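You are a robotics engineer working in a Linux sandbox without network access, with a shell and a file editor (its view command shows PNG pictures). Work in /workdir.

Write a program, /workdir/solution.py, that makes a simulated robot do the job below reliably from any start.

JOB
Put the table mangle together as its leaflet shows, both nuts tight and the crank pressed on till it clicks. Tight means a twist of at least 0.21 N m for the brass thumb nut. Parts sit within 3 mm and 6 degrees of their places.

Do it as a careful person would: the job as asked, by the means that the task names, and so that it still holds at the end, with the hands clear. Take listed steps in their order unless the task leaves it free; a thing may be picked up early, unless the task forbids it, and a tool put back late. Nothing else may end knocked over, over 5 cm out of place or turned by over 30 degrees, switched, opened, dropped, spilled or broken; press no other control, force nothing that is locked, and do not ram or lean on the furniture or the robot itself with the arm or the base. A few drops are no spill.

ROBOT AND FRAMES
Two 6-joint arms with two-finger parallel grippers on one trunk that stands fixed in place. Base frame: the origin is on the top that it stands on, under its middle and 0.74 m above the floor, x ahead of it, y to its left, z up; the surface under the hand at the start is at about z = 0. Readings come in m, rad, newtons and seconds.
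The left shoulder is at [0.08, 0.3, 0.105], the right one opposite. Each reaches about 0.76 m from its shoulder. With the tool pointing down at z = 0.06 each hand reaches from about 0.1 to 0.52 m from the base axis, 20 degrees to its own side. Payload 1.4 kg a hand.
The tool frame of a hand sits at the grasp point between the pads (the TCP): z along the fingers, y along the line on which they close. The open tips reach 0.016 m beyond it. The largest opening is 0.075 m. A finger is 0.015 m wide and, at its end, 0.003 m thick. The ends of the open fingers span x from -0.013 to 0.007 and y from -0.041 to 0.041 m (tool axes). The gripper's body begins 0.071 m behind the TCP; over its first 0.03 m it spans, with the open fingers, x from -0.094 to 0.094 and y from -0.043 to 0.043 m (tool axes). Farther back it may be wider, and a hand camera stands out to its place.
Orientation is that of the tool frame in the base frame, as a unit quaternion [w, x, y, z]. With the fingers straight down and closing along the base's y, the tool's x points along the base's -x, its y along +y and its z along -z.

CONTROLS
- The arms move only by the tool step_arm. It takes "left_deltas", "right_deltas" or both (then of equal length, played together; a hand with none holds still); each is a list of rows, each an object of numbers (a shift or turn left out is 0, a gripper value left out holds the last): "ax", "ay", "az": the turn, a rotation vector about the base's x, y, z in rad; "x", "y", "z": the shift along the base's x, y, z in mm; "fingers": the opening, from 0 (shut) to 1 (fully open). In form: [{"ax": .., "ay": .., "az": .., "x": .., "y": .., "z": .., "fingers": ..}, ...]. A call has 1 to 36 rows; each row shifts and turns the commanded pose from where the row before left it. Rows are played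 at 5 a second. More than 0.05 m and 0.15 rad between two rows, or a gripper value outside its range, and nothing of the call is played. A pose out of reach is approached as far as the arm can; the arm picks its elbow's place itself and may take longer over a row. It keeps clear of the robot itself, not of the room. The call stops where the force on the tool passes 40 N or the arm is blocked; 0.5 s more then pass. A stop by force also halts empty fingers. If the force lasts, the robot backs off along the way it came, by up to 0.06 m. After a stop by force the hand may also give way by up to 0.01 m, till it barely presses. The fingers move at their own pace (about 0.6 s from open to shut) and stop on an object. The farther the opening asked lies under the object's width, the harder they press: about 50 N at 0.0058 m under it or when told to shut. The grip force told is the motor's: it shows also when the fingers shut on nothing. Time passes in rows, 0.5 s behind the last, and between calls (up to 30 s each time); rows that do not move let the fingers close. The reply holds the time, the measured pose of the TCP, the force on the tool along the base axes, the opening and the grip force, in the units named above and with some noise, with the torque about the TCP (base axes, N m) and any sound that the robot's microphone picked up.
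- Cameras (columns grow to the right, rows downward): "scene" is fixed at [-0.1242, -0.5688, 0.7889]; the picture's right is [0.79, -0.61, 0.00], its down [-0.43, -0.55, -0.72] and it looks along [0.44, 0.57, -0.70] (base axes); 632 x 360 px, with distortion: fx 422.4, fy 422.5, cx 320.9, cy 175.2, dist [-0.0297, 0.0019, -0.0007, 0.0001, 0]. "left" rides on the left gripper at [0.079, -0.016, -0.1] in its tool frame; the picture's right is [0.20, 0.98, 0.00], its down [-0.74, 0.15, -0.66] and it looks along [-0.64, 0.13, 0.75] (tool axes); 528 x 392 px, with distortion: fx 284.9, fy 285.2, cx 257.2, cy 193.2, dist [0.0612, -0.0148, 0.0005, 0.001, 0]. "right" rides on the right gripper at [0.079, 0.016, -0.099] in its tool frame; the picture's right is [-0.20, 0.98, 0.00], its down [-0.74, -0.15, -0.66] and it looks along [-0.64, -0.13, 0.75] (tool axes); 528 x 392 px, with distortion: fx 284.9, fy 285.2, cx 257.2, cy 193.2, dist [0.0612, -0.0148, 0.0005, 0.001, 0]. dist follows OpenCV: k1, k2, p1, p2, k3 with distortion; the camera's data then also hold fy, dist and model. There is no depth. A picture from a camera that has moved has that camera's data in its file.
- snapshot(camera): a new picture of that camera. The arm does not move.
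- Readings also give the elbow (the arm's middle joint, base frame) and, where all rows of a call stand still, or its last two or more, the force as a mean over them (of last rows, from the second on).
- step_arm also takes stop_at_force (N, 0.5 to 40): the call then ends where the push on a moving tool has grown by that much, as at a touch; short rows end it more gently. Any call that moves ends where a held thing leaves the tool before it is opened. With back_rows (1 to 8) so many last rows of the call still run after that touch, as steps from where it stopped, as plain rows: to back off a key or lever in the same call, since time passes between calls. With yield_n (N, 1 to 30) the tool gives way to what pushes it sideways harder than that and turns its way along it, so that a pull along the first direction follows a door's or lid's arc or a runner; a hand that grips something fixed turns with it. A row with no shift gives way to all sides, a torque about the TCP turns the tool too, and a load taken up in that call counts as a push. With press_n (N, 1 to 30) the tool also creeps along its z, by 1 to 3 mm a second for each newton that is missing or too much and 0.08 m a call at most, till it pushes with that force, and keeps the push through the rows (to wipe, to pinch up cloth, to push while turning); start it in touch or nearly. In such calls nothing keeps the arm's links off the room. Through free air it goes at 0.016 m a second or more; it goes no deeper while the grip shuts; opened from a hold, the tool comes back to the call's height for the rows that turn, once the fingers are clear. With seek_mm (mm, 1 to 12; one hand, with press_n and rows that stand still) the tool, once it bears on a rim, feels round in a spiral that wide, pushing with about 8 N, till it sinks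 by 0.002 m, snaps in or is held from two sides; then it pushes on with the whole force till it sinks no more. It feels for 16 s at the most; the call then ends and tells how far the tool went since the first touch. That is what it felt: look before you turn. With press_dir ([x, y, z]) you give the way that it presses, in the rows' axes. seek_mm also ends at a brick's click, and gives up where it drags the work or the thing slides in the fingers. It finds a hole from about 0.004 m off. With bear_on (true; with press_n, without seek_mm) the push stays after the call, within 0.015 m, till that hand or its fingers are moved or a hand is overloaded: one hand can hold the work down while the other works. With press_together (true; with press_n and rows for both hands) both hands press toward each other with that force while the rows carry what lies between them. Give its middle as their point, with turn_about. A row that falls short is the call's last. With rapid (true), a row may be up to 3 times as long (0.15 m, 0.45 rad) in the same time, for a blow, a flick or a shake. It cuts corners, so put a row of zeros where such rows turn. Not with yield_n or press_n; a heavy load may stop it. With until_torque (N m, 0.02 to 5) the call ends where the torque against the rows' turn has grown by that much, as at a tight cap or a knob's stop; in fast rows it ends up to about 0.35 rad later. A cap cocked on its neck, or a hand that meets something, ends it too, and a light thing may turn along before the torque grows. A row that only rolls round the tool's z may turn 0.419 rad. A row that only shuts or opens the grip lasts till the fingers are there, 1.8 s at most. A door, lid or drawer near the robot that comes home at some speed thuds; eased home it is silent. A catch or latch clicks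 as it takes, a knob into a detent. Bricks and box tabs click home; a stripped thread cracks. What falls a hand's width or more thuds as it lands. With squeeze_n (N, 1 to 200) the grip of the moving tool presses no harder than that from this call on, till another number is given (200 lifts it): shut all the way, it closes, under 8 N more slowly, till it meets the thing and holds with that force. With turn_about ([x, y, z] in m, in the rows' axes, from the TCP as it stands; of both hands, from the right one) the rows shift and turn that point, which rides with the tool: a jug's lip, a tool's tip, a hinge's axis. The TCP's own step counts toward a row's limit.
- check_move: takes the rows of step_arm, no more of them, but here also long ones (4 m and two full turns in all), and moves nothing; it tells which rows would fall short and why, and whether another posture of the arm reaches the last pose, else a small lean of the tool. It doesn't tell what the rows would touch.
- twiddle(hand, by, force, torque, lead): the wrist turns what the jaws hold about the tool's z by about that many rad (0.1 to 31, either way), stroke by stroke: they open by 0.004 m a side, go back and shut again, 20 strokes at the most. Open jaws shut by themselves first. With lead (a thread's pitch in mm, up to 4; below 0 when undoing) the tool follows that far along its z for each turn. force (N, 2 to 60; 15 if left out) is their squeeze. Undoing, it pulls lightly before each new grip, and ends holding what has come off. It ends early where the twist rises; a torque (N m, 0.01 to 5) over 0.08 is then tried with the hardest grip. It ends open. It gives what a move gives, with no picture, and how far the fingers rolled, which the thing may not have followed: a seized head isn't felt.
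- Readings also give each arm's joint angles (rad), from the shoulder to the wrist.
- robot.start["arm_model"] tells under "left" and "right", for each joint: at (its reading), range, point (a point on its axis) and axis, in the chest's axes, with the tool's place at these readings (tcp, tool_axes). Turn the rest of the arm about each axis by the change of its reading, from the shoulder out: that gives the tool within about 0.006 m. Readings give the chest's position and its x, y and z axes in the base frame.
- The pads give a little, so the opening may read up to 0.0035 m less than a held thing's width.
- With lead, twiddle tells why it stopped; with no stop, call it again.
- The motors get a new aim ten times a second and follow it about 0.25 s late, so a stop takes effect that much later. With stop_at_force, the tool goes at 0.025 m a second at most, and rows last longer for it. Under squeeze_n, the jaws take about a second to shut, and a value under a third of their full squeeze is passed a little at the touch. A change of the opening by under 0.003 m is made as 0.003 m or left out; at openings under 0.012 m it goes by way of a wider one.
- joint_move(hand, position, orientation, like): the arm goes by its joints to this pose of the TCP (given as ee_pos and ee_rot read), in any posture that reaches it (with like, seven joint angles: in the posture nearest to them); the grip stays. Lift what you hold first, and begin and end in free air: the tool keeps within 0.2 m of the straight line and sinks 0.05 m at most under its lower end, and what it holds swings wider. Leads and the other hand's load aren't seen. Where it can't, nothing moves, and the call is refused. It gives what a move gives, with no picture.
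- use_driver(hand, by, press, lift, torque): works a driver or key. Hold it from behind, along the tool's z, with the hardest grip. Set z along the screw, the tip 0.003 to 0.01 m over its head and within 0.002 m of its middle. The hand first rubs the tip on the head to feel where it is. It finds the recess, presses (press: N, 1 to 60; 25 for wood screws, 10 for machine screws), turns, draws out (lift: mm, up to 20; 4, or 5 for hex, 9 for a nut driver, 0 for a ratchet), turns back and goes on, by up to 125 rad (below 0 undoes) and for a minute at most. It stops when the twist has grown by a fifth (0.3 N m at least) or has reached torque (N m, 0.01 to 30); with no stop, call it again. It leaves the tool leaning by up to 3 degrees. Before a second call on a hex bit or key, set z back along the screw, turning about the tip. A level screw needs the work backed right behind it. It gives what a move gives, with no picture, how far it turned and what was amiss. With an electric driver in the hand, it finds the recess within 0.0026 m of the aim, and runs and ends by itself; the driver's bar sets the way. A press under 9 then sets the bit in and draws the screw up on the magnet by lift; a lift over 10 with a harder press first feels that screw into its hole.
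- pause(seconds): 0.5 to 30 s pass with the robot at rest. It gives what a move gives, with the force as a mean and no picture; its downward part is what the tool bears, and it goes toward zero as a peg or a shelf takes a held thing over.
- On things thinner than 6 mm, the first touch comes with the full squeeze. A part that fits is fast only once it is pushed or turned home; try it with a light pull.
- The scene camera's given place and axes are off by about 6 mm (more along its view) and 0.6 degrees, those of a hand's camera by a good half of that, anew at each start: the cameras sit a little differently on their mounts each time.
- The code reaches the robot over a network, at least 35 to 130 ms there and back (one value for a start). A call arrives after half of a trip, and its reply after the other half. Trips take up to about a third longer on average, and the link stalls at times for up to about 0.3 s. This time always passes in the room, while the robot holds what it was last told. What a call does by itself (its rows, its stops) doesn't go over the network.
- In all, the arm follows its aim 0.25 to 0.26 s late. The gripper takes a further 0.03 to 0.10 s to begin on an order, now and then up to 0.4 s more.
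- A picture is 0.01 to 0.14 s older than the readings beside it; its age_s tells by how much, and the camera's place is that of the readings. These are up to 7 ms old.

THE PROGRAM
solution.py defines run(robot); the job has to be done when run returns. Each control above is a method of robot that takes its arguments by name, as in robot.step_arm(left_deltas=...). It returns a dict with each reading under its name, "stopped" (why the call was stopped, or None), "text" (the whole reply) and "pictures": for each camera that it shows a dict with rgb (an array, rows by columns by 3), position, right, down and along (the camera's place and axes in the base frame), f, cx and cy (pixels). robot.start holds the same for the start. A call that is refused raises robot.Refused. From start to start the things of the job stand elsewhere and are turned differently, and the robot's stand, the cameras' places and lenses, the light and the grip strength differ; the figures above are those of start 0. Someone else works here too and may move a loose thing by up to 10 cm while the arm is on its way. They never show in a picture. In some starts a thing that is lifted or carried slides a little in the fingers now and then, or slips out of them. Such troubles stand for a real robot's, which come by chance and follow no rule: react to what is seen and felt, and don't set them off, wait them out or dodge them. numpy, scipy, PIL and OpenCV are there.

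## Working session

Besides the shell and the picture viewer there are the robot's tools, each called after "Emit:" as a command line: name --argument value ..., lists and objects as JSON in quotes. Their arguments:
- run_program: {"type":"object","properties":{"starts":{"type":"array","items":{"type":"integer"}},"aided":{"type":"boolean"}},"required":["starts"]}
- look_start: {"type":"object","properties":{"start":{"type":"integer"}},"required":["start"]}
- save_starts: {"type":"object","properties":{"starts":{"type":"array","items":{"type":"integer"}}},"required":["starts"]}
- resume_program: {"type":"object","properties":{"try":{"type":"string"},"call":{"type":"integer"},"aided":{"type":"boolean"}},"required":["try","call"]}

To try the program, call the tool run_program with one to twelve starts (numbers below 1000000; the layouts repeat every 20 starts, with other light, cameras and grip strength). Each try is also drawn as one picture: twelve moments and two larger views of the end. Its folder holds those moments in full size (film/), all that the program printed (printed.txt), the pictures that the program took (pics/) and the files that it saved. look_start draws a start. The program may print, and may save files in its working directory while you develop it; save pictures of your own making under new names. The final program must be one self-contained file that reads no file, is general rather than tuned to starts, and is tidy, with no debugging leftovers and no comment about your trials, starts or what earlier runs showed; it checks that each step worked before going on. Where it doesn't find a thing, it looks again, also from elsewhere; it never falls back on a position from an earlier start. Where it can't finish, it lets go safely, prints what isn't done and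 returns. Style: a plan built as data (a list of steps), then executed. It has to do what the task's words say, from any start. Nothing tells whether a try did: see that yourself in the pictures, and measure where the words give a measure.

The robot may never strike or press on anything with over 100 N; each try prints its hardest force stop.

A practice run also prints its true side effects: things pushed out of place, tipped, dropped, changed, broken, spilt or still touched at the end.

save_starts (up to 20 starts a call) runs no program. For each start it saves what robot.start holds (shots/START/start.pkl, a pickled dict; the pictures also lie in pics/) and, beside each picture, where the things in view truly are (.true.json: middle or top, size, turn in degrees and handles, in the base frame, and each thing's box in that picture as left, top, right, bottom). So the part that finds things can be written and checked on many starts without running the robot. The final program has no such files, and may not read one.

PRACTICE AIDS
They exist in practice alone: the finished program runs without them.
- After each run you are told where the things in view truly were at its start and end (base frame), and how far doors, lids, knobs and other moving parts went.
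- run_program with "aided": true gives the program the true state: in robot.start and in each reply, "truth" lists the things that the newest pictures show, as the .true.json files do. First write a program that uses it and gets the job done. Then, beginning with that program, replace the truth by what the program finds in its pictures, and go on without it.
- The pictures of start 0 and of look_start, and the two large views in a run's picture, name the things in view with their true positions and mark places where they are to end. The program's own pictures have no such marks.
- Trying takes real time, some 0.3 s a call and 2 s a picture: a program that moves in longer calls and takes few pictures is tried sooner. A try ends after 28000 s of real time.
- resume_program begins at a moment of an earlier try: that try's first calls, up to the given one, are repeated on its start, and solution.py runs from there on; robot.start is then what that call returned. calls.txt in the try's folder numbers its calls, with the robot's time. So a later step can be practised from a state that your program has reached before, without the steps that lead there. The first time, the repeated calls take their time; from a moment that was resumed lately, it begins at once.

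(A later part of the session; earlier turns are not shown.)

Emit:
run_program --starts '[101,107,112,113,120,122,124,125,126,128,131,139]'

```text
start 101: the program ran to its end; ended at 2154 s after 1253 calls; force stops 0; side effects: shirt was pushed out of place; picture: runs/026_start101/film.png
truly, at the start (base frame, m): mangle frame middle [0.453, -0.021, 0.091], turned -90.0 degrees; bronze bearing middle [0.248, -0.354, 0.016], turned -90.0 degrees; pressure block middle [0.306, -0.354, 0.023], turned -90.0 degrees; coil spring middle [0.36, -0.354, 0.017], turned -90.0 degrees; pressure block middle [0.306, -0.426, 0.023], turned -90.0 degrees; coil spring middle [0.36, -0.426, 0.017], turned -90.0 degrees; wooden roller middle [0.219, -0.065, 0.032], turned 14.0 degrees; rubber roller middle [0.295, -0.057, 0.032], turned 14.0 degrees; feed board middle [0.362, 0.282, 0.015], turned -3.0 degrees; feed board middle [0.357, 0.202, 0.015], turned -3.0 degrees; top beam middle [0.367, 0.373, 0.02], turned -3.0 degrees; brass thumb nut middle [0.412, -0.354, 0.012], turned -90.0 degrees; brass thumb nut middle [0.412, -0.426, 0.012], turned -90.0 degrees; mangle crank middle [0.48, -0.39, 0.015], turned -1.0 degrees; long parts tray middle [0.362, 0.292, 0.006], turned -93.0 degrees; small parts tray middle [0.37, -0.39, 0.006], turned -90.0 degrees
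truly, at the end (base frame, m): mangle frame middle [0.453, -0.021, 0.091], turned -90.0 degrees; bronze bearing middle [0.454, 0.103, 0.046], turned 90.0 degrees; pressure block middle [0.454, 0.104, 0.121], turned 90.0 degrees; coil spring middle [0.454, 0.104, 0.141], turned 22.0 degrees; wooden roller middle [0.452, -0.019, 0.058], turned 0.0 degrees; rubber roller middle [0.454, -0.03, 0.102], turned 0.0 degrees; feed board middle [0.505, -0.021, 0.077], turned 90.0 degrees; feed board middle [0.401, -0.021, 0.077], turned -90.0 degrees; top beam middle [0.453, -0.02, 0.171], turned -90.0 degrees; brass thumb nut middle [0.475, -0.145, 0.173], turned -90.0 degrees; brass thumb nut middle [0.431, 0.103, 0.173], turned -38.0 degrees; mangle crank middle [0.454, -0.203, 0.071], turned 0.0 degrees
frame 2/0.3; pressure block 430/76
#410 fit the right spring: the spring is not where it was
#1157 fit the crank: there is something under the crank
DONE

start 107: the program ran to its end; ended at 1853 s after 1122 calls; force stops 0; side effects: none; picture: runs/026_start107/film.png
truly, at the start (base frame, m): mangle frame middle [0.444, 0.204, 0.091], turned -85.0 degrees; bronze bearing middle [0.145, -0.227, 0.012], turned -163.0 degrees; pressure block middle [0.318, -0.098, 0.023], turned -87.0 degrees; coil spring middle [0.372, -0.095, 0.017], turned -87.0 degrees; bronze bearing middle [0.123, -0.177, 0.012], turned 146.0 degrees; pressure block middle [0.321, -0.17, 0.023], turned -87.0 degrees; coil spring middle [0.375, -0.167, 0.017], turned -87.0 degrees; wooden roller middle [0.228, 0.205, 0.032], turned -1.0 degrees; rubber roller middle [0.303, 0.192, 0.032], turned -1.0 degrees; feed board middle [0.368, 0.567, 0.015], turned 1.0 degrees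; feed board middle [0.369, 0.487, 0.015], turned 1.0 degrees; top beam middle [0.366, 0.659, 0.02], turned 1.0 degrees; brass thumb nut middle [0.424, -0.093, 0.012], turned -87.0 degrees; brass thumb nut middle [0.427, -0.165, 0.012], turned -87.0 degrees; mangle crank middle [0.494, -0.126, 0.015], turned 2.0 degrees; yellow t-shirt middle [0.383, -0.351, 0.032], its own corners (two of the hem, then the upper outer ends) [[0.304, -0.355, 0.001], [0.376, -0.347, 0.001], [0.432, -0.449, 0.001], [0.328, -0.274, 0.001]], the middle of its top edge [0.467, -0.373, 0.005], 21% lying open
truly, at the end (base frame, m): mangle frame middle [0.444, 0.204, 0.091], turned -85.0 degrees; bronze bearing middle [0.433, 0.328, 0.046], turned -85.0 degrees; pressure block middle [0.433, 0.328, 0.121], turned -85.0 degrees; coil spring middle [0.433, 0.327, 0.141], turned -32.0 degrees; wooden roller middle [0.443, 0.205, 0.058], turned 5.0 degrees; rubber roller middle [0.446, 0.195, 0.102], turned 5.0 degrees; feed board middle [0.496, 0.209, 0.077], turned 95.0 degrees; feed board middle [0.392, 0.199, 0.077], turned -85.0 degrees; top beam middle [0.444, 0.204, 0.171], turned -85.0 degrees; brass thumb nut middle [0.477, 0.082, 0.173], turned -74.0 degrees; brass thumb nut middle [0.411, 0.325, 0.173], turned -50.0 degrees; mangle crank middle [0.462, 0.022, 0.071], turned 5.0 degrees
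frame 2/0.1; bearing 7/1; bearing 6/1
DONE

start 112: the program ran to its end; ended at 1811 s after 1078 calls; force stops 0; side effects: none; picture: runs/026_start112/film.png
truly, at the start (base frame, m): mangle frame middle [0.45, 0.03, 0.091], turned -91.0 degrees; bronze bearing middle [0.262, -0.356, 0.016], turned -136.0 degrees; pressure block middle [0.317, -0.284, 0.023], turned -88.0 degrees; coil spring middle [0.371, -0.282, 0.017], turned -88.0 degrees; pressure block middle [0.32, -0.356, 0.023], turned -88.0 degrees; coil spring middle [0.374, -0.354, 0.017], turned -88.0 degrees; wooden roller middle [0.228, 0.005, 0.032], turned 3.0 degrees; rubber roller middle [0.304, -0.002, 0.032], turned 3.0 degrees; feed board middle [0.316, 0.325, 0.015], turned -2.0 degrees; feed board middle [0.313, 0.245, 0.015], turned -2.0 degrees; top beam middle [0.32, 0.417, 0.02], turned -2.0 degrees; brass thumb nut middle [0.423, -0.28, 0.012], turned -88.0 degrees; brass thumb nut middle [0.426, -0.352, 0.012], turned -88.0 degrees; mangle crank middle [0.493, -0.313, 0.015], turned 1.0 degrees; small parts tray middle [0.383, -0.318, 0.006], turned -88.0 degrees; long parts tray middle [0.317, 0.335, 0.006], turned -92.0 degrees
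truly, at the end (base frame, m): mangle frame middle [0.45, 0.03, 0.091], turned -91.0 degrees; wooden roller middle [0.45, 0.032, 0.058], turned -1.0 degrees; rubber roller middle [0.451, 0.021, 0.102], turned -1.0 degrees; feed board middle [0.316, 0.325, 0.015], turned -2.0 degrees; top beam middle [0.449, 0.031, 0.171], turned -91.0 degrees; brass thumb nut middle [0.472, -0.094, 0.173], turned -77.0 degrees; brass thumb nut middle [0.429, 0.154, 0.173], turned -39.0 degrees; mangle crank middle [0.493, -0.313, 0.015], turned 1.0 degrees
frame 1/0.6; bearing 165/47; MISSING top beam
#1057 fit the rear feed board: no way to bring the feed board to its place
#1059 fit the rear feed board: no way to bring the feed board to its place
#1061 fit the rear feed board: no way to bring the feed board to its place
#1063 fit the rear feed board: no way to bring the feed board to its place
#1066 fit the rear feed board: no way to bring the feed board to its place
#1068 fit the rear feed board: no way to bring the feed board to its place
#1071 fit the rear feed board: no way to bring the feed board to its place
#1073 fit the rear feed board: no way to bring the feed board to its place
#1075 fit the rear feed board: no way to bring the feed board to its place
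#1077 fit the rear feed board: no way to bring the feed board to its place
FAILED fit the rear feed board

start 113: the program ran to its end; ended at 2096 s after 1230 calls; force stops 0; side effects: none; picture: runs/026_start113/film.png
truly, at the start (base frame, m): mangle frame middle [0.45, -0.048, 0.091], turned -97.0 degrees; bronze bearing middle [0.235, -0.357, 0.016], turned 83.0 degrees; pressure block middle [0.285, -0.336, 0.023], turned -90.0 degrees; coil spring middle [0.339, -0.336, 0.017], turned -90.0 degrees; pressure block middle [0.285, -0.408, 0.023], turned -90.0 degrees; coil spring middle [0.339, -0.408, 0.017], turned -90.0 degrees; wooden roller middle [0.219, -0.086, 0.032], turned 5.0 degrees; rubber roller middle [0.296, -0.09, 0.032], turned 5.0 degrees; feed board middle [0.327, 0.297, 0.015], turned -6.0 degrees; feed board middle [0.319, 0.218, 0.015], turned -6.0 degrees; top beam middle [0.336, 0.389, 0.02], turned -6.0 degrees; brass thumb nut middle [0.391, -0.336, 0.012], turned -90.0 degrees; brass thumb nut middle [0.391, -0.408, 0.012], turned -90.0 degrees; mangle crank middle [0.459, -0.372, 0.015], turned -1.0 degrees; long parts tray middle [0.328, 0.307, 0.006], turned -96.0 degrees; small parts tray middle [0.349, -0.372, 0.006], turned -90.0 degrees
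truly, at the end (base frame, m): mangle frame middle [0.45, -0.048, 0.091], turned -97.0 degrees; pressure block middle [0.437, -0.171, 0.12], turned -97.0 degrees; bronze bearing middle [0.465, 0.076, 0.046], turned 83.0 degrees; pressure block middle [0.465, 0.076, 0.121], turned 83.0 degrees; coil spring middle [0.467, 0.075, 0.14], turned 4.0 degrees; wooden roller middle [0.45, -0.048, 0.058], turned -6.0 degrees; rubber roller middle [0.449, -0.057, 0.102], turned -6.0 degrees; feed board middle [0.502, -0.055, 0.077], turned 83.0 degrees; feed board middle [0.399, -0.042, 0.077], turned -97.0 degrees; top beam middle [0.45, -0.049, 0.171], turned -96.0 degrees; brass thumb nut middle [0.459, -0.174, 0.173], turned -85.0 degrees; brass thumb nut middle [0.442, 0.078, 0.173], turned -42.0 degrees; mangle crank middle [0.431, -0.229, 0.071], turned -6.0 degrees
frame 2/0.2; MISSING feed board
#433 fit the left pressure block: the pressure block does not go in
#517 fit the left spring: the spring is not where it was
DONE

start 120: the program ran to its end; ended at 2081 s after 1206 calls; force stops 0; side effects: none; picture: runs/026_start120/film.png
truly, at the start (base frame, m): mangle frame middle [0.441, 0.012, 0.091], turned -87.0 degrees; bronze bearing middle [0.236, -0.321, 0.016], turned -101.0 degrees; pressure block middle [0.295, -0.297, 0.023], turned -82.0 degrees; coil spring middle [0.349, -0.29, 0.017], turned -82.0 degrees; bronze bearing middle [0.223, -0.271, 0.016], turned 109.0 degrees; pressure block middle [0.305, -0.368, 0.023], turned -82.0 degrees; coil spring middle [0.358, -0.361, 0.017], turned -82.0 degrees; wooden roller middle [0.212, -0.027, 0.032], turned 7.0 degrees; rubber roller middle [0.289, -0.029, 0.032],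 turned 7.0 degrees; feed board middle [0.326, 0.315, 0.015], turned -2.0 degrees; feed board middle [0.323, 0.235, 0.015], turned -2.0 degrees; top beam middle [0.33, 0.407, 0.02], turned -2.0 degrees; brass thumb nut middle [0.4, -0.283, 0.012], turned -82.0 degrees; brass thumb nut middle [0.41, -0.354, 0.012], turned -82.0 degrees; mangle crank middle [0.473, -0.309, 0.015], turned 7.0 degrees; small parts tray middle [0.364, -0.324, 0.006], turned -82.0 degrees
truly, at the end (base frame, m): mangle frame middle [0.441, 0.012, 0.091], turned -87.0 degrees; bronze bearing middle [0.433, 0.136, 0.046], turned 93.0 degrees; pressure block middle [0.448, -0.111, 0.121], turned -87.0 degrees; pressure block middle [0.433, 0.136, 0.121], turned 93.0 degrees; coil spring middle [0.434, 0.136, 0.141], turned 21.0 degrees; wooden roller middle [0.44, 0.013, 0.058], turned 3.0 degrees; rubber roller middle [0.442, 0.003, 0.102], turned -177.0 degrees; feed board middle [0.492, 0.014, 0.077], turned 94.0 degrees; feed board middle [0.389, 0.009, 0.077], turned -86.0 degrees; top beam middle [0.44, 0.013, 0.171], turned -87.0 degrees; mangle crank middle [0.453, -0.17, 0.071], turned 4.0 degrees
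frame 1/0.2
#893 fit the front feed board: the feed board is not where it was
#1050 fit the crank: the fingers did not close on the crank as they should
DONE

start 122: the program ran to its end; ended at 1899 s after 1117 calls; force stops 0; side effects: none; picture: runs/026_start122/film.png
truly, at the start (base frame, m): mangle frame middle [0.434, 0.007, 0.091], turned -91.0 degrees; bronze bearing middle [0.238, -0.443, 0.012], turned 8.0 degrees; pressure block middle [0.319, -0.255, 0.023], turned -94.0 degrees; coil spring middle [0.373, -0.259, 0.017], turned -94.0 degrees; bronze bearing middle [0.256, -0.323, 0.016], turned -94.0 degrees; pressure block middle [0.314, -0.327, 0.023], turned -94.0 degrees; coil spring middle [0.368, -0.33, 0.017], turned -94.0 degrees; wooden roller middle [0.214, -0.017, 0.032], turned 6.0 degrees; rubber roller middle [0.291, -0.02, 0.032], turned 6.0 degrees; feed board middle [0.317, 0.31, 0.015], turned 5.0 degrees; feed board middle [0.325, 0.23, 0.015], turned 5.0 degrees; top beam middle [0.309, 0.401, 0.02], turned 5.0 degrees; brass thumb nut middle [0.425, -0.262, 0.012], turned -94.0 degrees; brass thumb nut middle [0.42, -0.334, 0.012], turned -94.0 degrees; mangle crank middle [0.49, -0.302, 0.015], turned -5.0 degrees; small parts tray middle [0.381, -0.295, 0.006], turned -94.0 degrees
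truly, at the end (base frame, m): mangle frame middle [0.434, 0.007, 0.091], turned -91.0 degrees; bronze bearing middle [0.436, 0.131, 0.046], turned -91.0 degrees; pressure block middle [0.432, -0.116, 0.121], turned -91.0 degrees; coil spring middle [0.433, -0.116, 0.14], turned -96.0 degrees; pressure block middle [0.436, 0.132, 0.121], turned 89.0 degrees; coil spring middle [0.437, 0.132, 0.141], turned 17.0 degrees; wooden roller middle [0.433, 0.009, 0.058], turned -1.0 degrees; rubber roller middle [0.434, -0.002, 0.102], turned -1.0 degrees; feed board middle [0.486, 0.007, 0.077], turned 89.0 degrees; feed board middle [0.381, 0.008, 0.077], turned -91.0 degrees; top beam middle [0.433, 0.008, 0.171], turned -91.0 degrees; brass thumb nut middle [0.454, -0.117, 0.173], turned -86.0 degrees; brass thumb nut middle [0.413, 0.132, 0.173], turned -70.0 degrees; mangle crank middle [0.432, -0.175, 0.071], turned 0.0 degrees
frame 3/0.3; feed board 21/0
#946 fit the rear feed board: there is something under the feed board
#955 fit the rear feed board: there is something under the feed board
DONE

start 124: the program ran to its end; ended at 1823 s after 1066 calls; force stops 0; side effects: none; picture: runs/026_start124/film.png
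truly, at the start (base frame, m): mangle frame middle [0.39, -0.033, 0.091], turned -93.0 degrees; bronze bearing middle [0.202, -0.37, 0.016], turned -142.0 degrees; pressure block middle [0.271, -0.358, 0.023], turned -89.0 degrees; coil spring middle [0.325, -0.357, 0.017], turned -89.0 degrees; pressure block middle [0.273, -0.43, 0.023], turned -89.0 degrees; coil spring middle [0.327, -0.429, 0.017], turned -89.0 degrees; wooden roller middle [0.164, -0.115, 0.032], turned 6.0 degrees; rubber roller middle [0.241, -0.118, 0.032], turned 6.0 degrees; feed board middle [0.277, 0.301, 0.015], turned -1.0 degrees; feed board middle [0.276, 0.221, 0.015], turned -1.0 degrees; top beam middle [0.278, 0.393, 0.02], turned -1.0 degrees; brass thumb nut middle [0.377, -0.356, 0.012], turned -89.0 degrees; brass thumb nut middle [0.379, -0.428, 0.012], turned -89.0 degrees; mangle crank middle [0.446, -0.39, 0.015], turned 0.0 degrees; long parts tray middle [0.277, 0.311, 0.006], turned -91.0 degrees; small parts tray middle [0.336, -0.393, 0.006], turned -89.0 degrees
truly, at the end (base frame, m): mangle frame middle [0.39, -0.033, 0.091], turned -93.0 degrees; pressure block middle [0.384, -0.156, 0.121], turned -93.0 degrees; bronze bearing middle [0.397, 0.091, 0.046], turned -93.0 degrees; pressure block middle [0.397, 0.091, 0.121], turned -93.0 degrees; coil spring middle [0.397, 0.091, 0.141], turned -70.0 degrees; wooden roller middle [0.389, -0.031, 0.058], turned -3.0 degrees; rubber roller middle [0.39, -0.042, 0.102], turned -3.0 degrees; feed board middle [0.442, -0.036, 0.077], turned 87.0 degrees; feed board middle [0.338, -0.03, 0.077], turned -93.0 degrees; top beam middle [0.389, -0.032, 0.171], turned -93.0 degrees; brass thumb nut middle [0.406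, -0.158, 0.173], turned -65.0 degrees; brass thumb nut middle [0.374, 0.092, 0.173], turned -23.0 degrees; mangle crank middle [0.382, -0.215, 0.071], turned -3.0 degrees
frame 0/0.1; spring 7/0; top beam 12/0
#955 fit the crank: the fingers did not close on the crank as they should
DONE

start 125: the program ran to its end; ended at 1876 s after 1122 calls; force stops 0; side effects: none; picture: runs/026_start125/film.png
truly, at the start (base frame, m): mangle frame middle [0.446, 0.106, 0.091], turned -89.0 degrees; bronze bearing middle [0.265, -0.242, 0.016], turned 8.0 degrees; pressure block middle [0.325, -0.209, 0.023], turned -91.0 degrees; coil spring middle [0.379, -0.209, 0.017], turned -91.0 degrees; bronze bearing middle [0.161, -0.303, 0.012], turned 120.0 degrees; pressure block middle [0.324, -0.281, 0.023], turned -91.0 degrees; coil spring middle [0.378, -0.281, 0.017], turned -91.0 degrees; wooden roller middle [0.232, 0.049, 0.032], turned 0.0 degrees; rubber roller middle [0.308, 0.038, 0.032], turned 0.0 degrees; feed board middle [0.319, 0.417, 0.015], turned -3.0 degrees; feed board middle [0.315, 0.337, 0.015], turned -3.0 degrees; top beam middle [0.323, 0.509, 0.02], turned -3.0 degrees; brass thumb nut middle [0.431, -0.21, 0.012], turned -91.0 degrees; brass thumb nut middle [0.43, -0.282, 0.012], turned -91.0 degrees; mangle crank middle [0.499, -0.246, 0.015], turned -2.0 degrees; small parts tray middle [0.389, -0.245, 0.006], turned -91.0 degrees
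truly, at the end (base frame, m): mangle frame middle [0.446, 0.106, 0.091], turned -89.0 degrees; pressure block middle [0.448, -0.018, 0.121], turned -89.0 degrees; coil spring middle [0.449, -0.018, 0.141], turned -105.0 degrees; bronze bearing middle [0.444, 0.23, 0.046], turned -89.0 degrees; pressure block middle [0.444, 0.23, 0.121], turned 91.0 degrees; coil spring middle [0.445, 0.23, 0.141], turned -5.0 degrees; wooden roller middle [0.445, 0.108, 0.058], turned 1.0 degrees; rubber roller middle [0.447, 0.097, 0.102], turned 1.0 degrees; feed board middle [0.498, 0.107, 0.077], turned 91.0 degrees; feed board middle [0.394, 0.105, 0.077], turned -90.0 degrees; top beam middle [0.446, 0.107, 0.171], turned -89.0 degrees; brass thumb nut middle [0.471, -0.018, 0.173], turned -96.0 degrees; brass thumb nut middle [0.422, 0.229, 0.173], turned -35.0 degrees; mangle crank middle [0.451, -0.077, 0.071], turned 1.0 degrees
frame 2/0.0
#549 fit the left nut: no way to bring the nut to its place
#549 fit the left nut: no way to bring the nut to its place
DONE

start 126: the program ran to its end; ended at 1924 s after 1142 calls; force stops 0; side effects: none; picture: runs/026_start126/film.png
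truly, at the start (base frame, m): mangle frame middle [0.454, 0.116, 0.091], turned -96.0 degrees; bronze bearing middle [0.154, -0.276, 0.012], turned 77.0 degrees; pressure block middle [0.306, -0.204, 0.023], turned -90.0 degrees; coil spring middle [0.36, -0.204, 0.017], turned -90.0 degrees; bronze bearing middle [0.251, -0.297, 0.016], turned -119.0 degrees; pressure block middle [0.306, -0.276, 0.023], turned -90.0 degrees; coil spring middle [0.36, -0.276, 0.017], turned -90.0 degrees; wooden roller middle [0.212, 0.117, 0.032], turned 0.0 degrees; rubber roller middle [0.288, 0.106, 0.032], turned 0.0 degrees; feed board middle [0.357, 0.434, 0.015], turned -1.0 degrees; feed board middle [0.356, 0.354, 0.015], turned -1.0 degrees; top beam middle [0.358, 0.526, 0.02], turned -1.0 degrees; brass thumb nut middle [0.412, -0.204, 0.012], turned -90.0 degrees; brass thumb nut middle [0.412, -0.276, 0.012], turned -90.0 degrees; mangle crank middle [0.48, -0.24, 0.015], turned -1.0 degrees; small parts tray middle [0.37, -0.24, 0.006], turned -90.0 degrees
truly, at the end (base frame, m): mangle frame middle [0.454, 0.116, 0.091], turned -96.0 degrees; bronze bearing middle [0.467, 0.239, 0.046], turned -96.0 degrees; pressure block middle [0.467, 0.24, 0.121], turned 84.0 degrees; coil spring middle [0.465, 0.24, 0.14], turned -8.0 degrees; wooden roller middle [0.454, 0.117, 0.058], turned -6.0 degrees; rubber roller middle [0.454, 0.107, 0.102], turned -6.0 degrees; feed board middle [0.506, 0.111, 0.077], turned 84.0 degrees; feed board middle [0.402, 0.122, 0.077], turned -96.0 degrees; top beam middle [0.453, 0.117, 0.171], turned -96.0 degrees; brass thumb nut middle [0.463, -0.01, 0.173], turned -85.0 degrees; brass thumb nut middle [0.445, 0.242, 0.173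], turned -45.0 degrees; mangle crank middle [0.438, -0.065, 0.071], turned -6.0 degrees
frame 3/0.2; wooden roller 1/180; crank 6/0
DONE

start 128: the program ran to its end; ended at 1664 s after 1020 calls; force stops 0; side effects: none; picture: runs/026_start128/film.png
truly, at the start (base frame, m): mangle frame middle [0.391, 0.123, 0.091], turned -87.0 degrees; bronze bearing middle [0.204, -0.167, 0.016], turned -72.0 degrees; pressure block middle [0.252, -0.203, 0.023], turned -92.0 degrees; coil spring middle [0.306, -0.205, 0.017], turned -92.0 degrees; bronze bearing middle [0.204, -0.293, 0.016], turned 142.0 degrees; pressure block middle [0.249, -0.275, 0.023], turned -92.0 degrees; coil spring middle [0.303, -0.277, 0.017], turned -92.0 degrees; wooden roller middle [0.178, 0.058, 0.032], turned 1.0 degrees; rubber roller middle [0.254, 0.049, 0.032], turned 1.0 degrees; feed board middle [0.291, 0.449, 0.015], turned -4.0 degrees; feed board middle [0.285, 0.369, 0.015], turned -4.0 degrees; top beam middle [0.297, 0.54, 0.02], turned -4.0 degrees; brass thumb nut middle [0.358, -0.207, 0.012], turned -92.0 degrees; brass thumb nut middle [0.355, -0.279, 0.012], turned -92.0 degrees; mangle crank middle [0.424, -0.245, 0.015], turned -3.0 degrees; small parts tray middle [0.315, -0.241, 0.006], turned -92.0 degrees
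truly, at the end (base frame, m): mangle frame middle [0.391, 0.123, 0.091], turned -87.0 degrees; pressure block middle [0.397, 0.0, 0.12], turned -87.0 degrees; coil spring middle [0.395, 0.001, 0.14], turned -91.0 degrees; bronze bearing middle [0.385, 0.248, 0.046], turned -87.0 degrees; pressure block middle [0.385, 0.248, 0.121], turned 93.0 degrees; coil spring middle [0.383, 0.248, 0.14], turned -24.0 degrees; wooden roller middle [0.391, 0.124, 0.058], turned 3.0 degrees; rubber roller middle [0.393, 0.114, 0.102], turned -177.0 degrees; feed board middle [0.443, 0.126, 0.077], turned 93.0 degrees; feed board middle [0.339, 0.121, 0.077], turned -87.0 degrees; top beam middle [0.391, 0.124, 0.171], turned -87.0 degrees; brass thumb nut middle [0.42, 0.001, 0.173], turned -93.0 degrees; brass thumb nut middle [0.363, 0.246, 0.173], turned -60.0 degrees; mangle crank middle [0.402, -0.059, 0.071], turned 3.0 degrees
frame 1/0.3; crank 6/1
DONE

start 131: the program ran to its end; ended at 2055 s after 1197 calls; force stops 0; side effects: none; picture: runs/026_start131/film.png
truly, at the start (base frame, m): mangle frame middle [0.445, 0.11, 0.091], turned -87.0 degrees; bronze bearing middle [0.246, -0.16, 0.016], turned 85.0 degrees; pressure block middle [0.306, -0.19, 0.023], turned -93.0 degrees; coil spring middle [0.36, -0.192, 0.017], turned -93.0 degrees; bronze bearing middle [0.156, -0.339, 0.012], turned -38.0 degrees; pressure block middle [0.303, -0.262, 0.023], turned -93.0 degrees; coil spring middle [0.357, -0.264, 0.017], turned -93.0 degrees; wooden roller middle [0.219, 0.052, 0.032], turned 1.0 degrees; rubber roller middle [0.295, 0.042, 0.032], turned 1.0 degrees; feed board middle [0.315, 0.424, 0.015], turned 11.0 degrees; feed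 board middle [0.329, 0.345, 0.015], turned 11.0 degrees; top beam middle [0.298, 0.514, 0.02], turned 11.0 degrees; brass thumb nut middle [0.412, -0.194, 0.012], turned -93.0 degrees; brass thumb nut middle [0.409, -0.266, 0.012], turned -93.0 degrees; mangle crank middle [0.479, -0.233, 0.015], turned -4.0 degrees; small parts tray middle [0.369, -0.229, 0.006], turned -93.0 degrees
truly, at the end (base frame, m): mangle frame middle [0.445, 0.11, 0.091], turned -87.0 degrees; bronze bearing middle [0.439, 0.234, 0.046], turned -87.0 degrees; pressure block middle [0.438, 0.234, 0.121], turned 93.0 degrees; coil spring middle [0.437, 0.234, 0.141], turned -24.0 degrees; wooden roller middle [0.444, 0.112, 0.058], turned 3.0 degrees; rubber roller middle [0.446, 0.101, 0.102], turned 3.0 degrees; feed board middle [0.496, 0.113, 0.077], turned 93.0 degrees; feed board middle [0.393, 0.108, 0.077], turned -87.0 degrees; top beam middle [0.445, 0.111, 0.171], turned -87.0 degrees; brass thumb nut middle [0.416, 0.233, 0.173], turned -19.0 degrees; mangle crank middle [0.455, -0.072, 0.071], turned 3.0 degrees
frame 1/0.3
#1109 fit the crank: the crank is not where it was
DONE

start 139: the program ran to its end; ended at 2473 s after 1329 calls; force stops 0; side effects: none; picture: runs/026_start139/film.png
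truly, at the start (base frame, m): mangle frame middle [0.452, 0.024, 0.091], turned -96.0 degrees; bronze bearing middle [0.154, -0.452, 0.012], turned -11.0 degrees; pressure block middle [0.303, -0.279, 0.023], turned -97.0 degrees; coil spring middle [0.356, -0.286, 0.017], turned -97.0 degrees; bronze bearing middle [0.254, -0.461, 0.012], turned 5.0 degrees; pressure block middle [0.294, -0.351, 0.023], turned -97.0 degrees; coil spring middle [0.347, -0.358, 0.017], turned -97.0 degrees; wooden roller middle [0.227, 0.01, 0.032], turned 2.0 degrees; rubber roller middle [0.304, 0.001, 0.032], turned 2.0 degrees; feed board middle [0.359, 0.335, 0.015], turned 4.0 degrees; feed board middle [0.331, 0.264, 0.015], turned 7.0 degrees; top beam middle [0.352, 0.426, 0.02], turned 4.0 degrees; brass thumb nut middle [0.408, -0.293, 0.012], turned -97.0 degrees; brass thumb nut middle [0.399, -0.364, 0.012], turned -97.0 degrees; mangle crank middle [0.471, -0.337, 0.015], turned -8.0 degrees; long parts tray middle [0.359, 0.345, 0.006], turned -86.0 degrees
truly, at the end (base frame, m): mangle frame middle [0.452, 0.024, 0.091], turned -96.0 degrees; rubber roller middle [0.452, 0.013, 0.102], turned -6.0 degrees; top beam middle [0.452, 0.025, 0.171], turned -96.0 degrees; brass thumb nut middle [0.461, -0.102, 0.173], turned -85.0 degrees; brass thumb nut middle [0.444, 0.15, 0.173], turned 13.0 degrees; mangle crank middle [0.412, -0.147, 0.012], turned 153.0 degrees
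frame 2/0.5; spring 8/0
#66 fit the right bearing: the bearing is not where it was
#84 fit the right bearing: no way to bring the bearing to its place
#139 fit the left bearing: no way to bring the bearing to its place
#533 fit the top beam: stopped in row 4 (left hand): the held thing left the tool; the commanded pose is now the measured one
#773 fit the left nut: the nut does not go in
#1259 fit the crank: stopped in row 7 (right hand): the held thing left the tool; the commanded pose is now the measured one
#1272 fit the crank: no way to bring the crank to its place
#1279 fit the crank: no way to bring the crank to its place
#1285 fit the crank: no way to bring the crank to its place
#1293 fit the crank: no way to bring the crank to its place
#1299 fit the crank: no way to bring the crank to its place
#1307 fit the crank: no way to bring the crank to its place
#1313 fit the crank: no way to bring the crank to its place
#1320 fit the crank: no way to bring the crank to its place
#1328 fit the crank: no way to bring the crank to its place
FAILED fit the crank
```

```bash
cd /workdir
grep -E "STEP|TROUBLE|PLAN|AGREED|SIGHT.*block" runs/026_start101/log.txt | cut -c1-210 | awk '/STEP 3 /{p=1} p' | grep -vE "held seat|STEP 1[56]" | head -80; cat src/35_table.py
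```

```text
STEP 3 find the parts #42 t99
   SIGHT #47 1.7s [('feed board', '1.04', (358, 205, 2)), ('pressure block', '0.97', (258, 75, 2))]
   SIGHT #58 1.4s [('pressure block', '0.98', (302, -353, 2)), ('spring', '0.97', (358, -354, 1))]
STEP 4 fit the right bearing #62 t176
  PLAN 1.3 RR [(290, -270, 0)] w15 pick 0/0.49 seat 22/0.31
  PLAN 0.7 R [] w15 pick 22/0.54 seat 22/0.31
STEP 5 fit the left bearing #128 t253
  PLAN 1.5 RL [(170, -180, 0)] w15 pick 0/0.50 seat 23/0.19
  PLAN 0.7 L [] w15 pick 23/0.40 seat 22/0.19
STEP 6 fit the wooden roller #189 t354
  PLAN 0.7 R [] w44 pick 15/0.63 seat 33/0.41
STEP 7 fit the rubber roller #236 t425
  PLAN 0.7 R [] w44 pick 15/0.58 seat 33/0.41
STEP 8 fit the right pressure block #282 t490
   SIGHT #289 0.5s [('pressure block', '1.03', (298, -354, 1))]
  PLAN 0.7 R [] w15 pick 22/0.59 seat 23/0.29
STEP 9 fit the left pressure block #323 t544
   SIGHT #337 7.6s [('pressure block', '1.40', (300, -429, 4)), ('pressure block', '0.90', (388, -590, 12))]
   AGREED [339, 341, 343] pressure block 11.4s ['[ 302.8 -428.3    1.7] [-0.3 -0.3 -0.4]']
  PLAN 1.6 RL [(170, -180, 0)] w15 pick 0/0.48 seat 23/0.17
  PLAN 0.8 L [] w15 pick 22/0.38 seat 23/0.17
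STEP 10 fit the right spring #403 t717
  PLAN 0.7 R [] w16 pick 22/0.77 seat 23/0.35
TROUBLE #410 fit the right spring: the spring is not where it was 
   AGREED [415, 417, 419] spring 0.5s []
   AGREED [423, 426, 428] spring 2.6s ['[ 301.3 -360.8   12.1] [ -1.    6.  127.7]']
  PLAN 0.7 R [] w16 pick 22/0.62 seat 23/0.35
STEP 11 fit the left spring #472 t839
  PLAN 1.5 RL [(170, -179, 0)] w16 pick 0/0.45 seat 23/0.26
  PLAN 0.7 L [] w16 pick 22/0.41 seat 23/0.26
STEP 12 fit the top beam #538 t949
  PLAN 1.7 L [] w60 pick 45/0.38 seat 45/0.16
STEP 13 fit the right nut #576 t1019
  PLAN 0.7 R [] w28 pick 30/0.80 seat 30/0.37
STEP 14 fit the left nut #676 t1140
  PLAN 0.8 R [] w28 pick 45/0.59 seat 45/0.25
STEP 17 fit the front feed board #1025 t1761
  PLAN 0.8 L [] w12 pick 15/0.69 seat 15/0.26
STEP 18 fit the rear feed board #1065 t1823
  PLAN 2.3 LR [(235, 7, 6)] w12 pick 0/0.43 seat 50/0.16
  PLAN 1.4 R [] w12 pick 50/0.56 seat 50/0.16
STEP 19 fit the crank #1130 t1946
  PLAN 1.9 RR [(146, -200, 10)] w22 pick 0/0.24 seat 25/0.51
TROUBLE #1157 fit the crank: there is something under the crank 
  PLAN 0.8 R [] w22 pick 20/0.30 seat 25/0.51
STEP 20 press the crank on #1204 t2079


# ----------------------------------------------------------------------------
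# The table top as a map
# ----------------------------------------------------------------------------

CELL = 10.0


class Ground:
    """Which cells of the table show its bare top in a picture of the whole scene."""

    xs, ys = np.arange(20, 621, CELL), np.arange(-640, 801, CELL)
    cells = np.stack(np.meshgrid(xs, ys, [0.0], indexing="ij"), -1)[:, :, 0]

    def __init__(self, shot):
        seen = apply(inverse(shot.read), self.cells)
        shown = shot.shows(seen)
        colours = np.log(sample(cv2.GaussianBlur(shot.rgb, (0, 0), 0.8), shot.project(seen)) + 8)
        level = colours.mean(-1)
        features = np.dstack([(colours - level[..., None]) / 0.06, level / 0.4])
        some = features[shown][::7]
        usual = some[(cdist(some, some) < 0.7).sum(1).argmax()]
        self.bare = shown & (np.linalg.norm(features - usual, axis=2) < 1.3)
        self.covered = shown & ~self.bare
        self.room = CELL * cv2.distanceTransform(np.pad(self.bare, 1).astype(np.uint8), cv2.DIST_L2, 5)[1:-1, 1:-1]

    def flat_at(self, points):
        rows, columns = (np.clip(np.round((points[..., k] - line[0]) / CELL).astype(int), 0, len(line) - 1)
                         for k, line in enumerate((self.xs, self.ys)))
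        return self.room[rows, columns] > 20

    def spots(self):
        """Points well inside the bare parts, some way apart."""
        order = np.argsort(-np.minimum(self.room, 60), axis=None, kind="stable")[:(self.room > 38).sum()]
        spots = [np.full(3, np.inf)]
        for point in self.cells.reshape(-1, 3)[order]:
            if 110 < point[0] < 540 and cdist([point], spots).min() > 55:
                spots.append(point)
        return np.array(spots)[1:]


def nearness(point, scatter):
    """Weights for the cells that fall off with the distance from a point."""
    return np.exp(-0.5 * ((Ground.cells[..., :2] - point[:2]) ** 2).sum(-1) / scatter ** 2)
```

View /workdir/runs/026_start101/film.png

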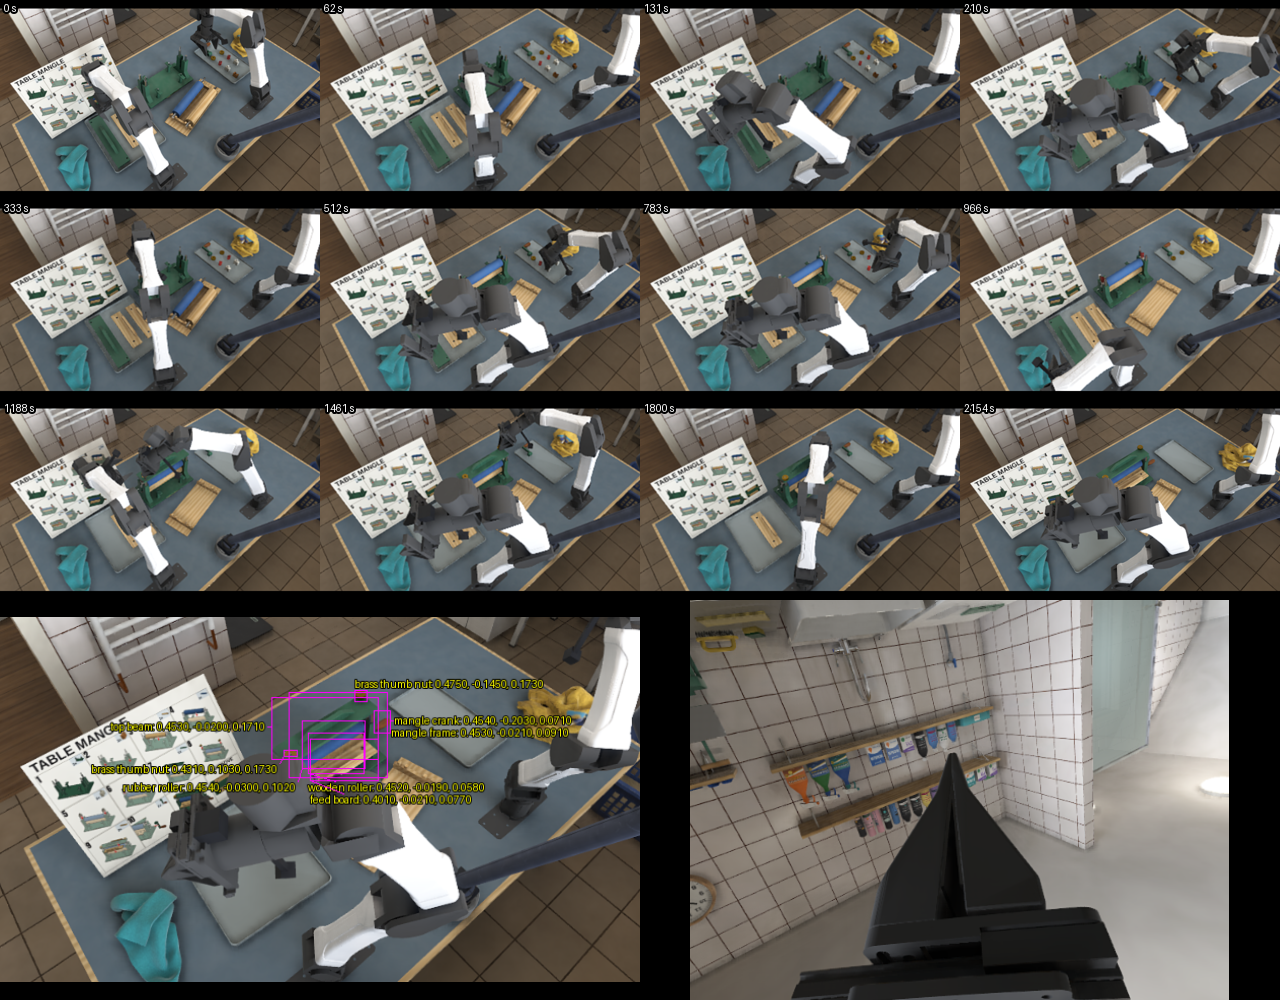

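```bash
cd /workdir; wc -l src/*; ls runs | tail -14
```

```text
   298 src/10_geometry.py
    89 src/20_models.py
   259 src/30_vision.py
    45 src/35_table.py
   116 src/40_arm.py
   228 src/50_belief.py
   171 src/60_planning.py
   267 src/65_grasping.py
   228 src/70_robot.py
   415 src/75_finding.py
   388 src/80_handling.py
   163 src/85_fastening.py
    66 src/90_plan.py
  2733 total
025_start117
025_start118
026_start101
026_start107
026_start112
026_start113
026_start120
026_start122
026_start124
026_start125
026_start126
026_start128
026_start131
026_start139
```

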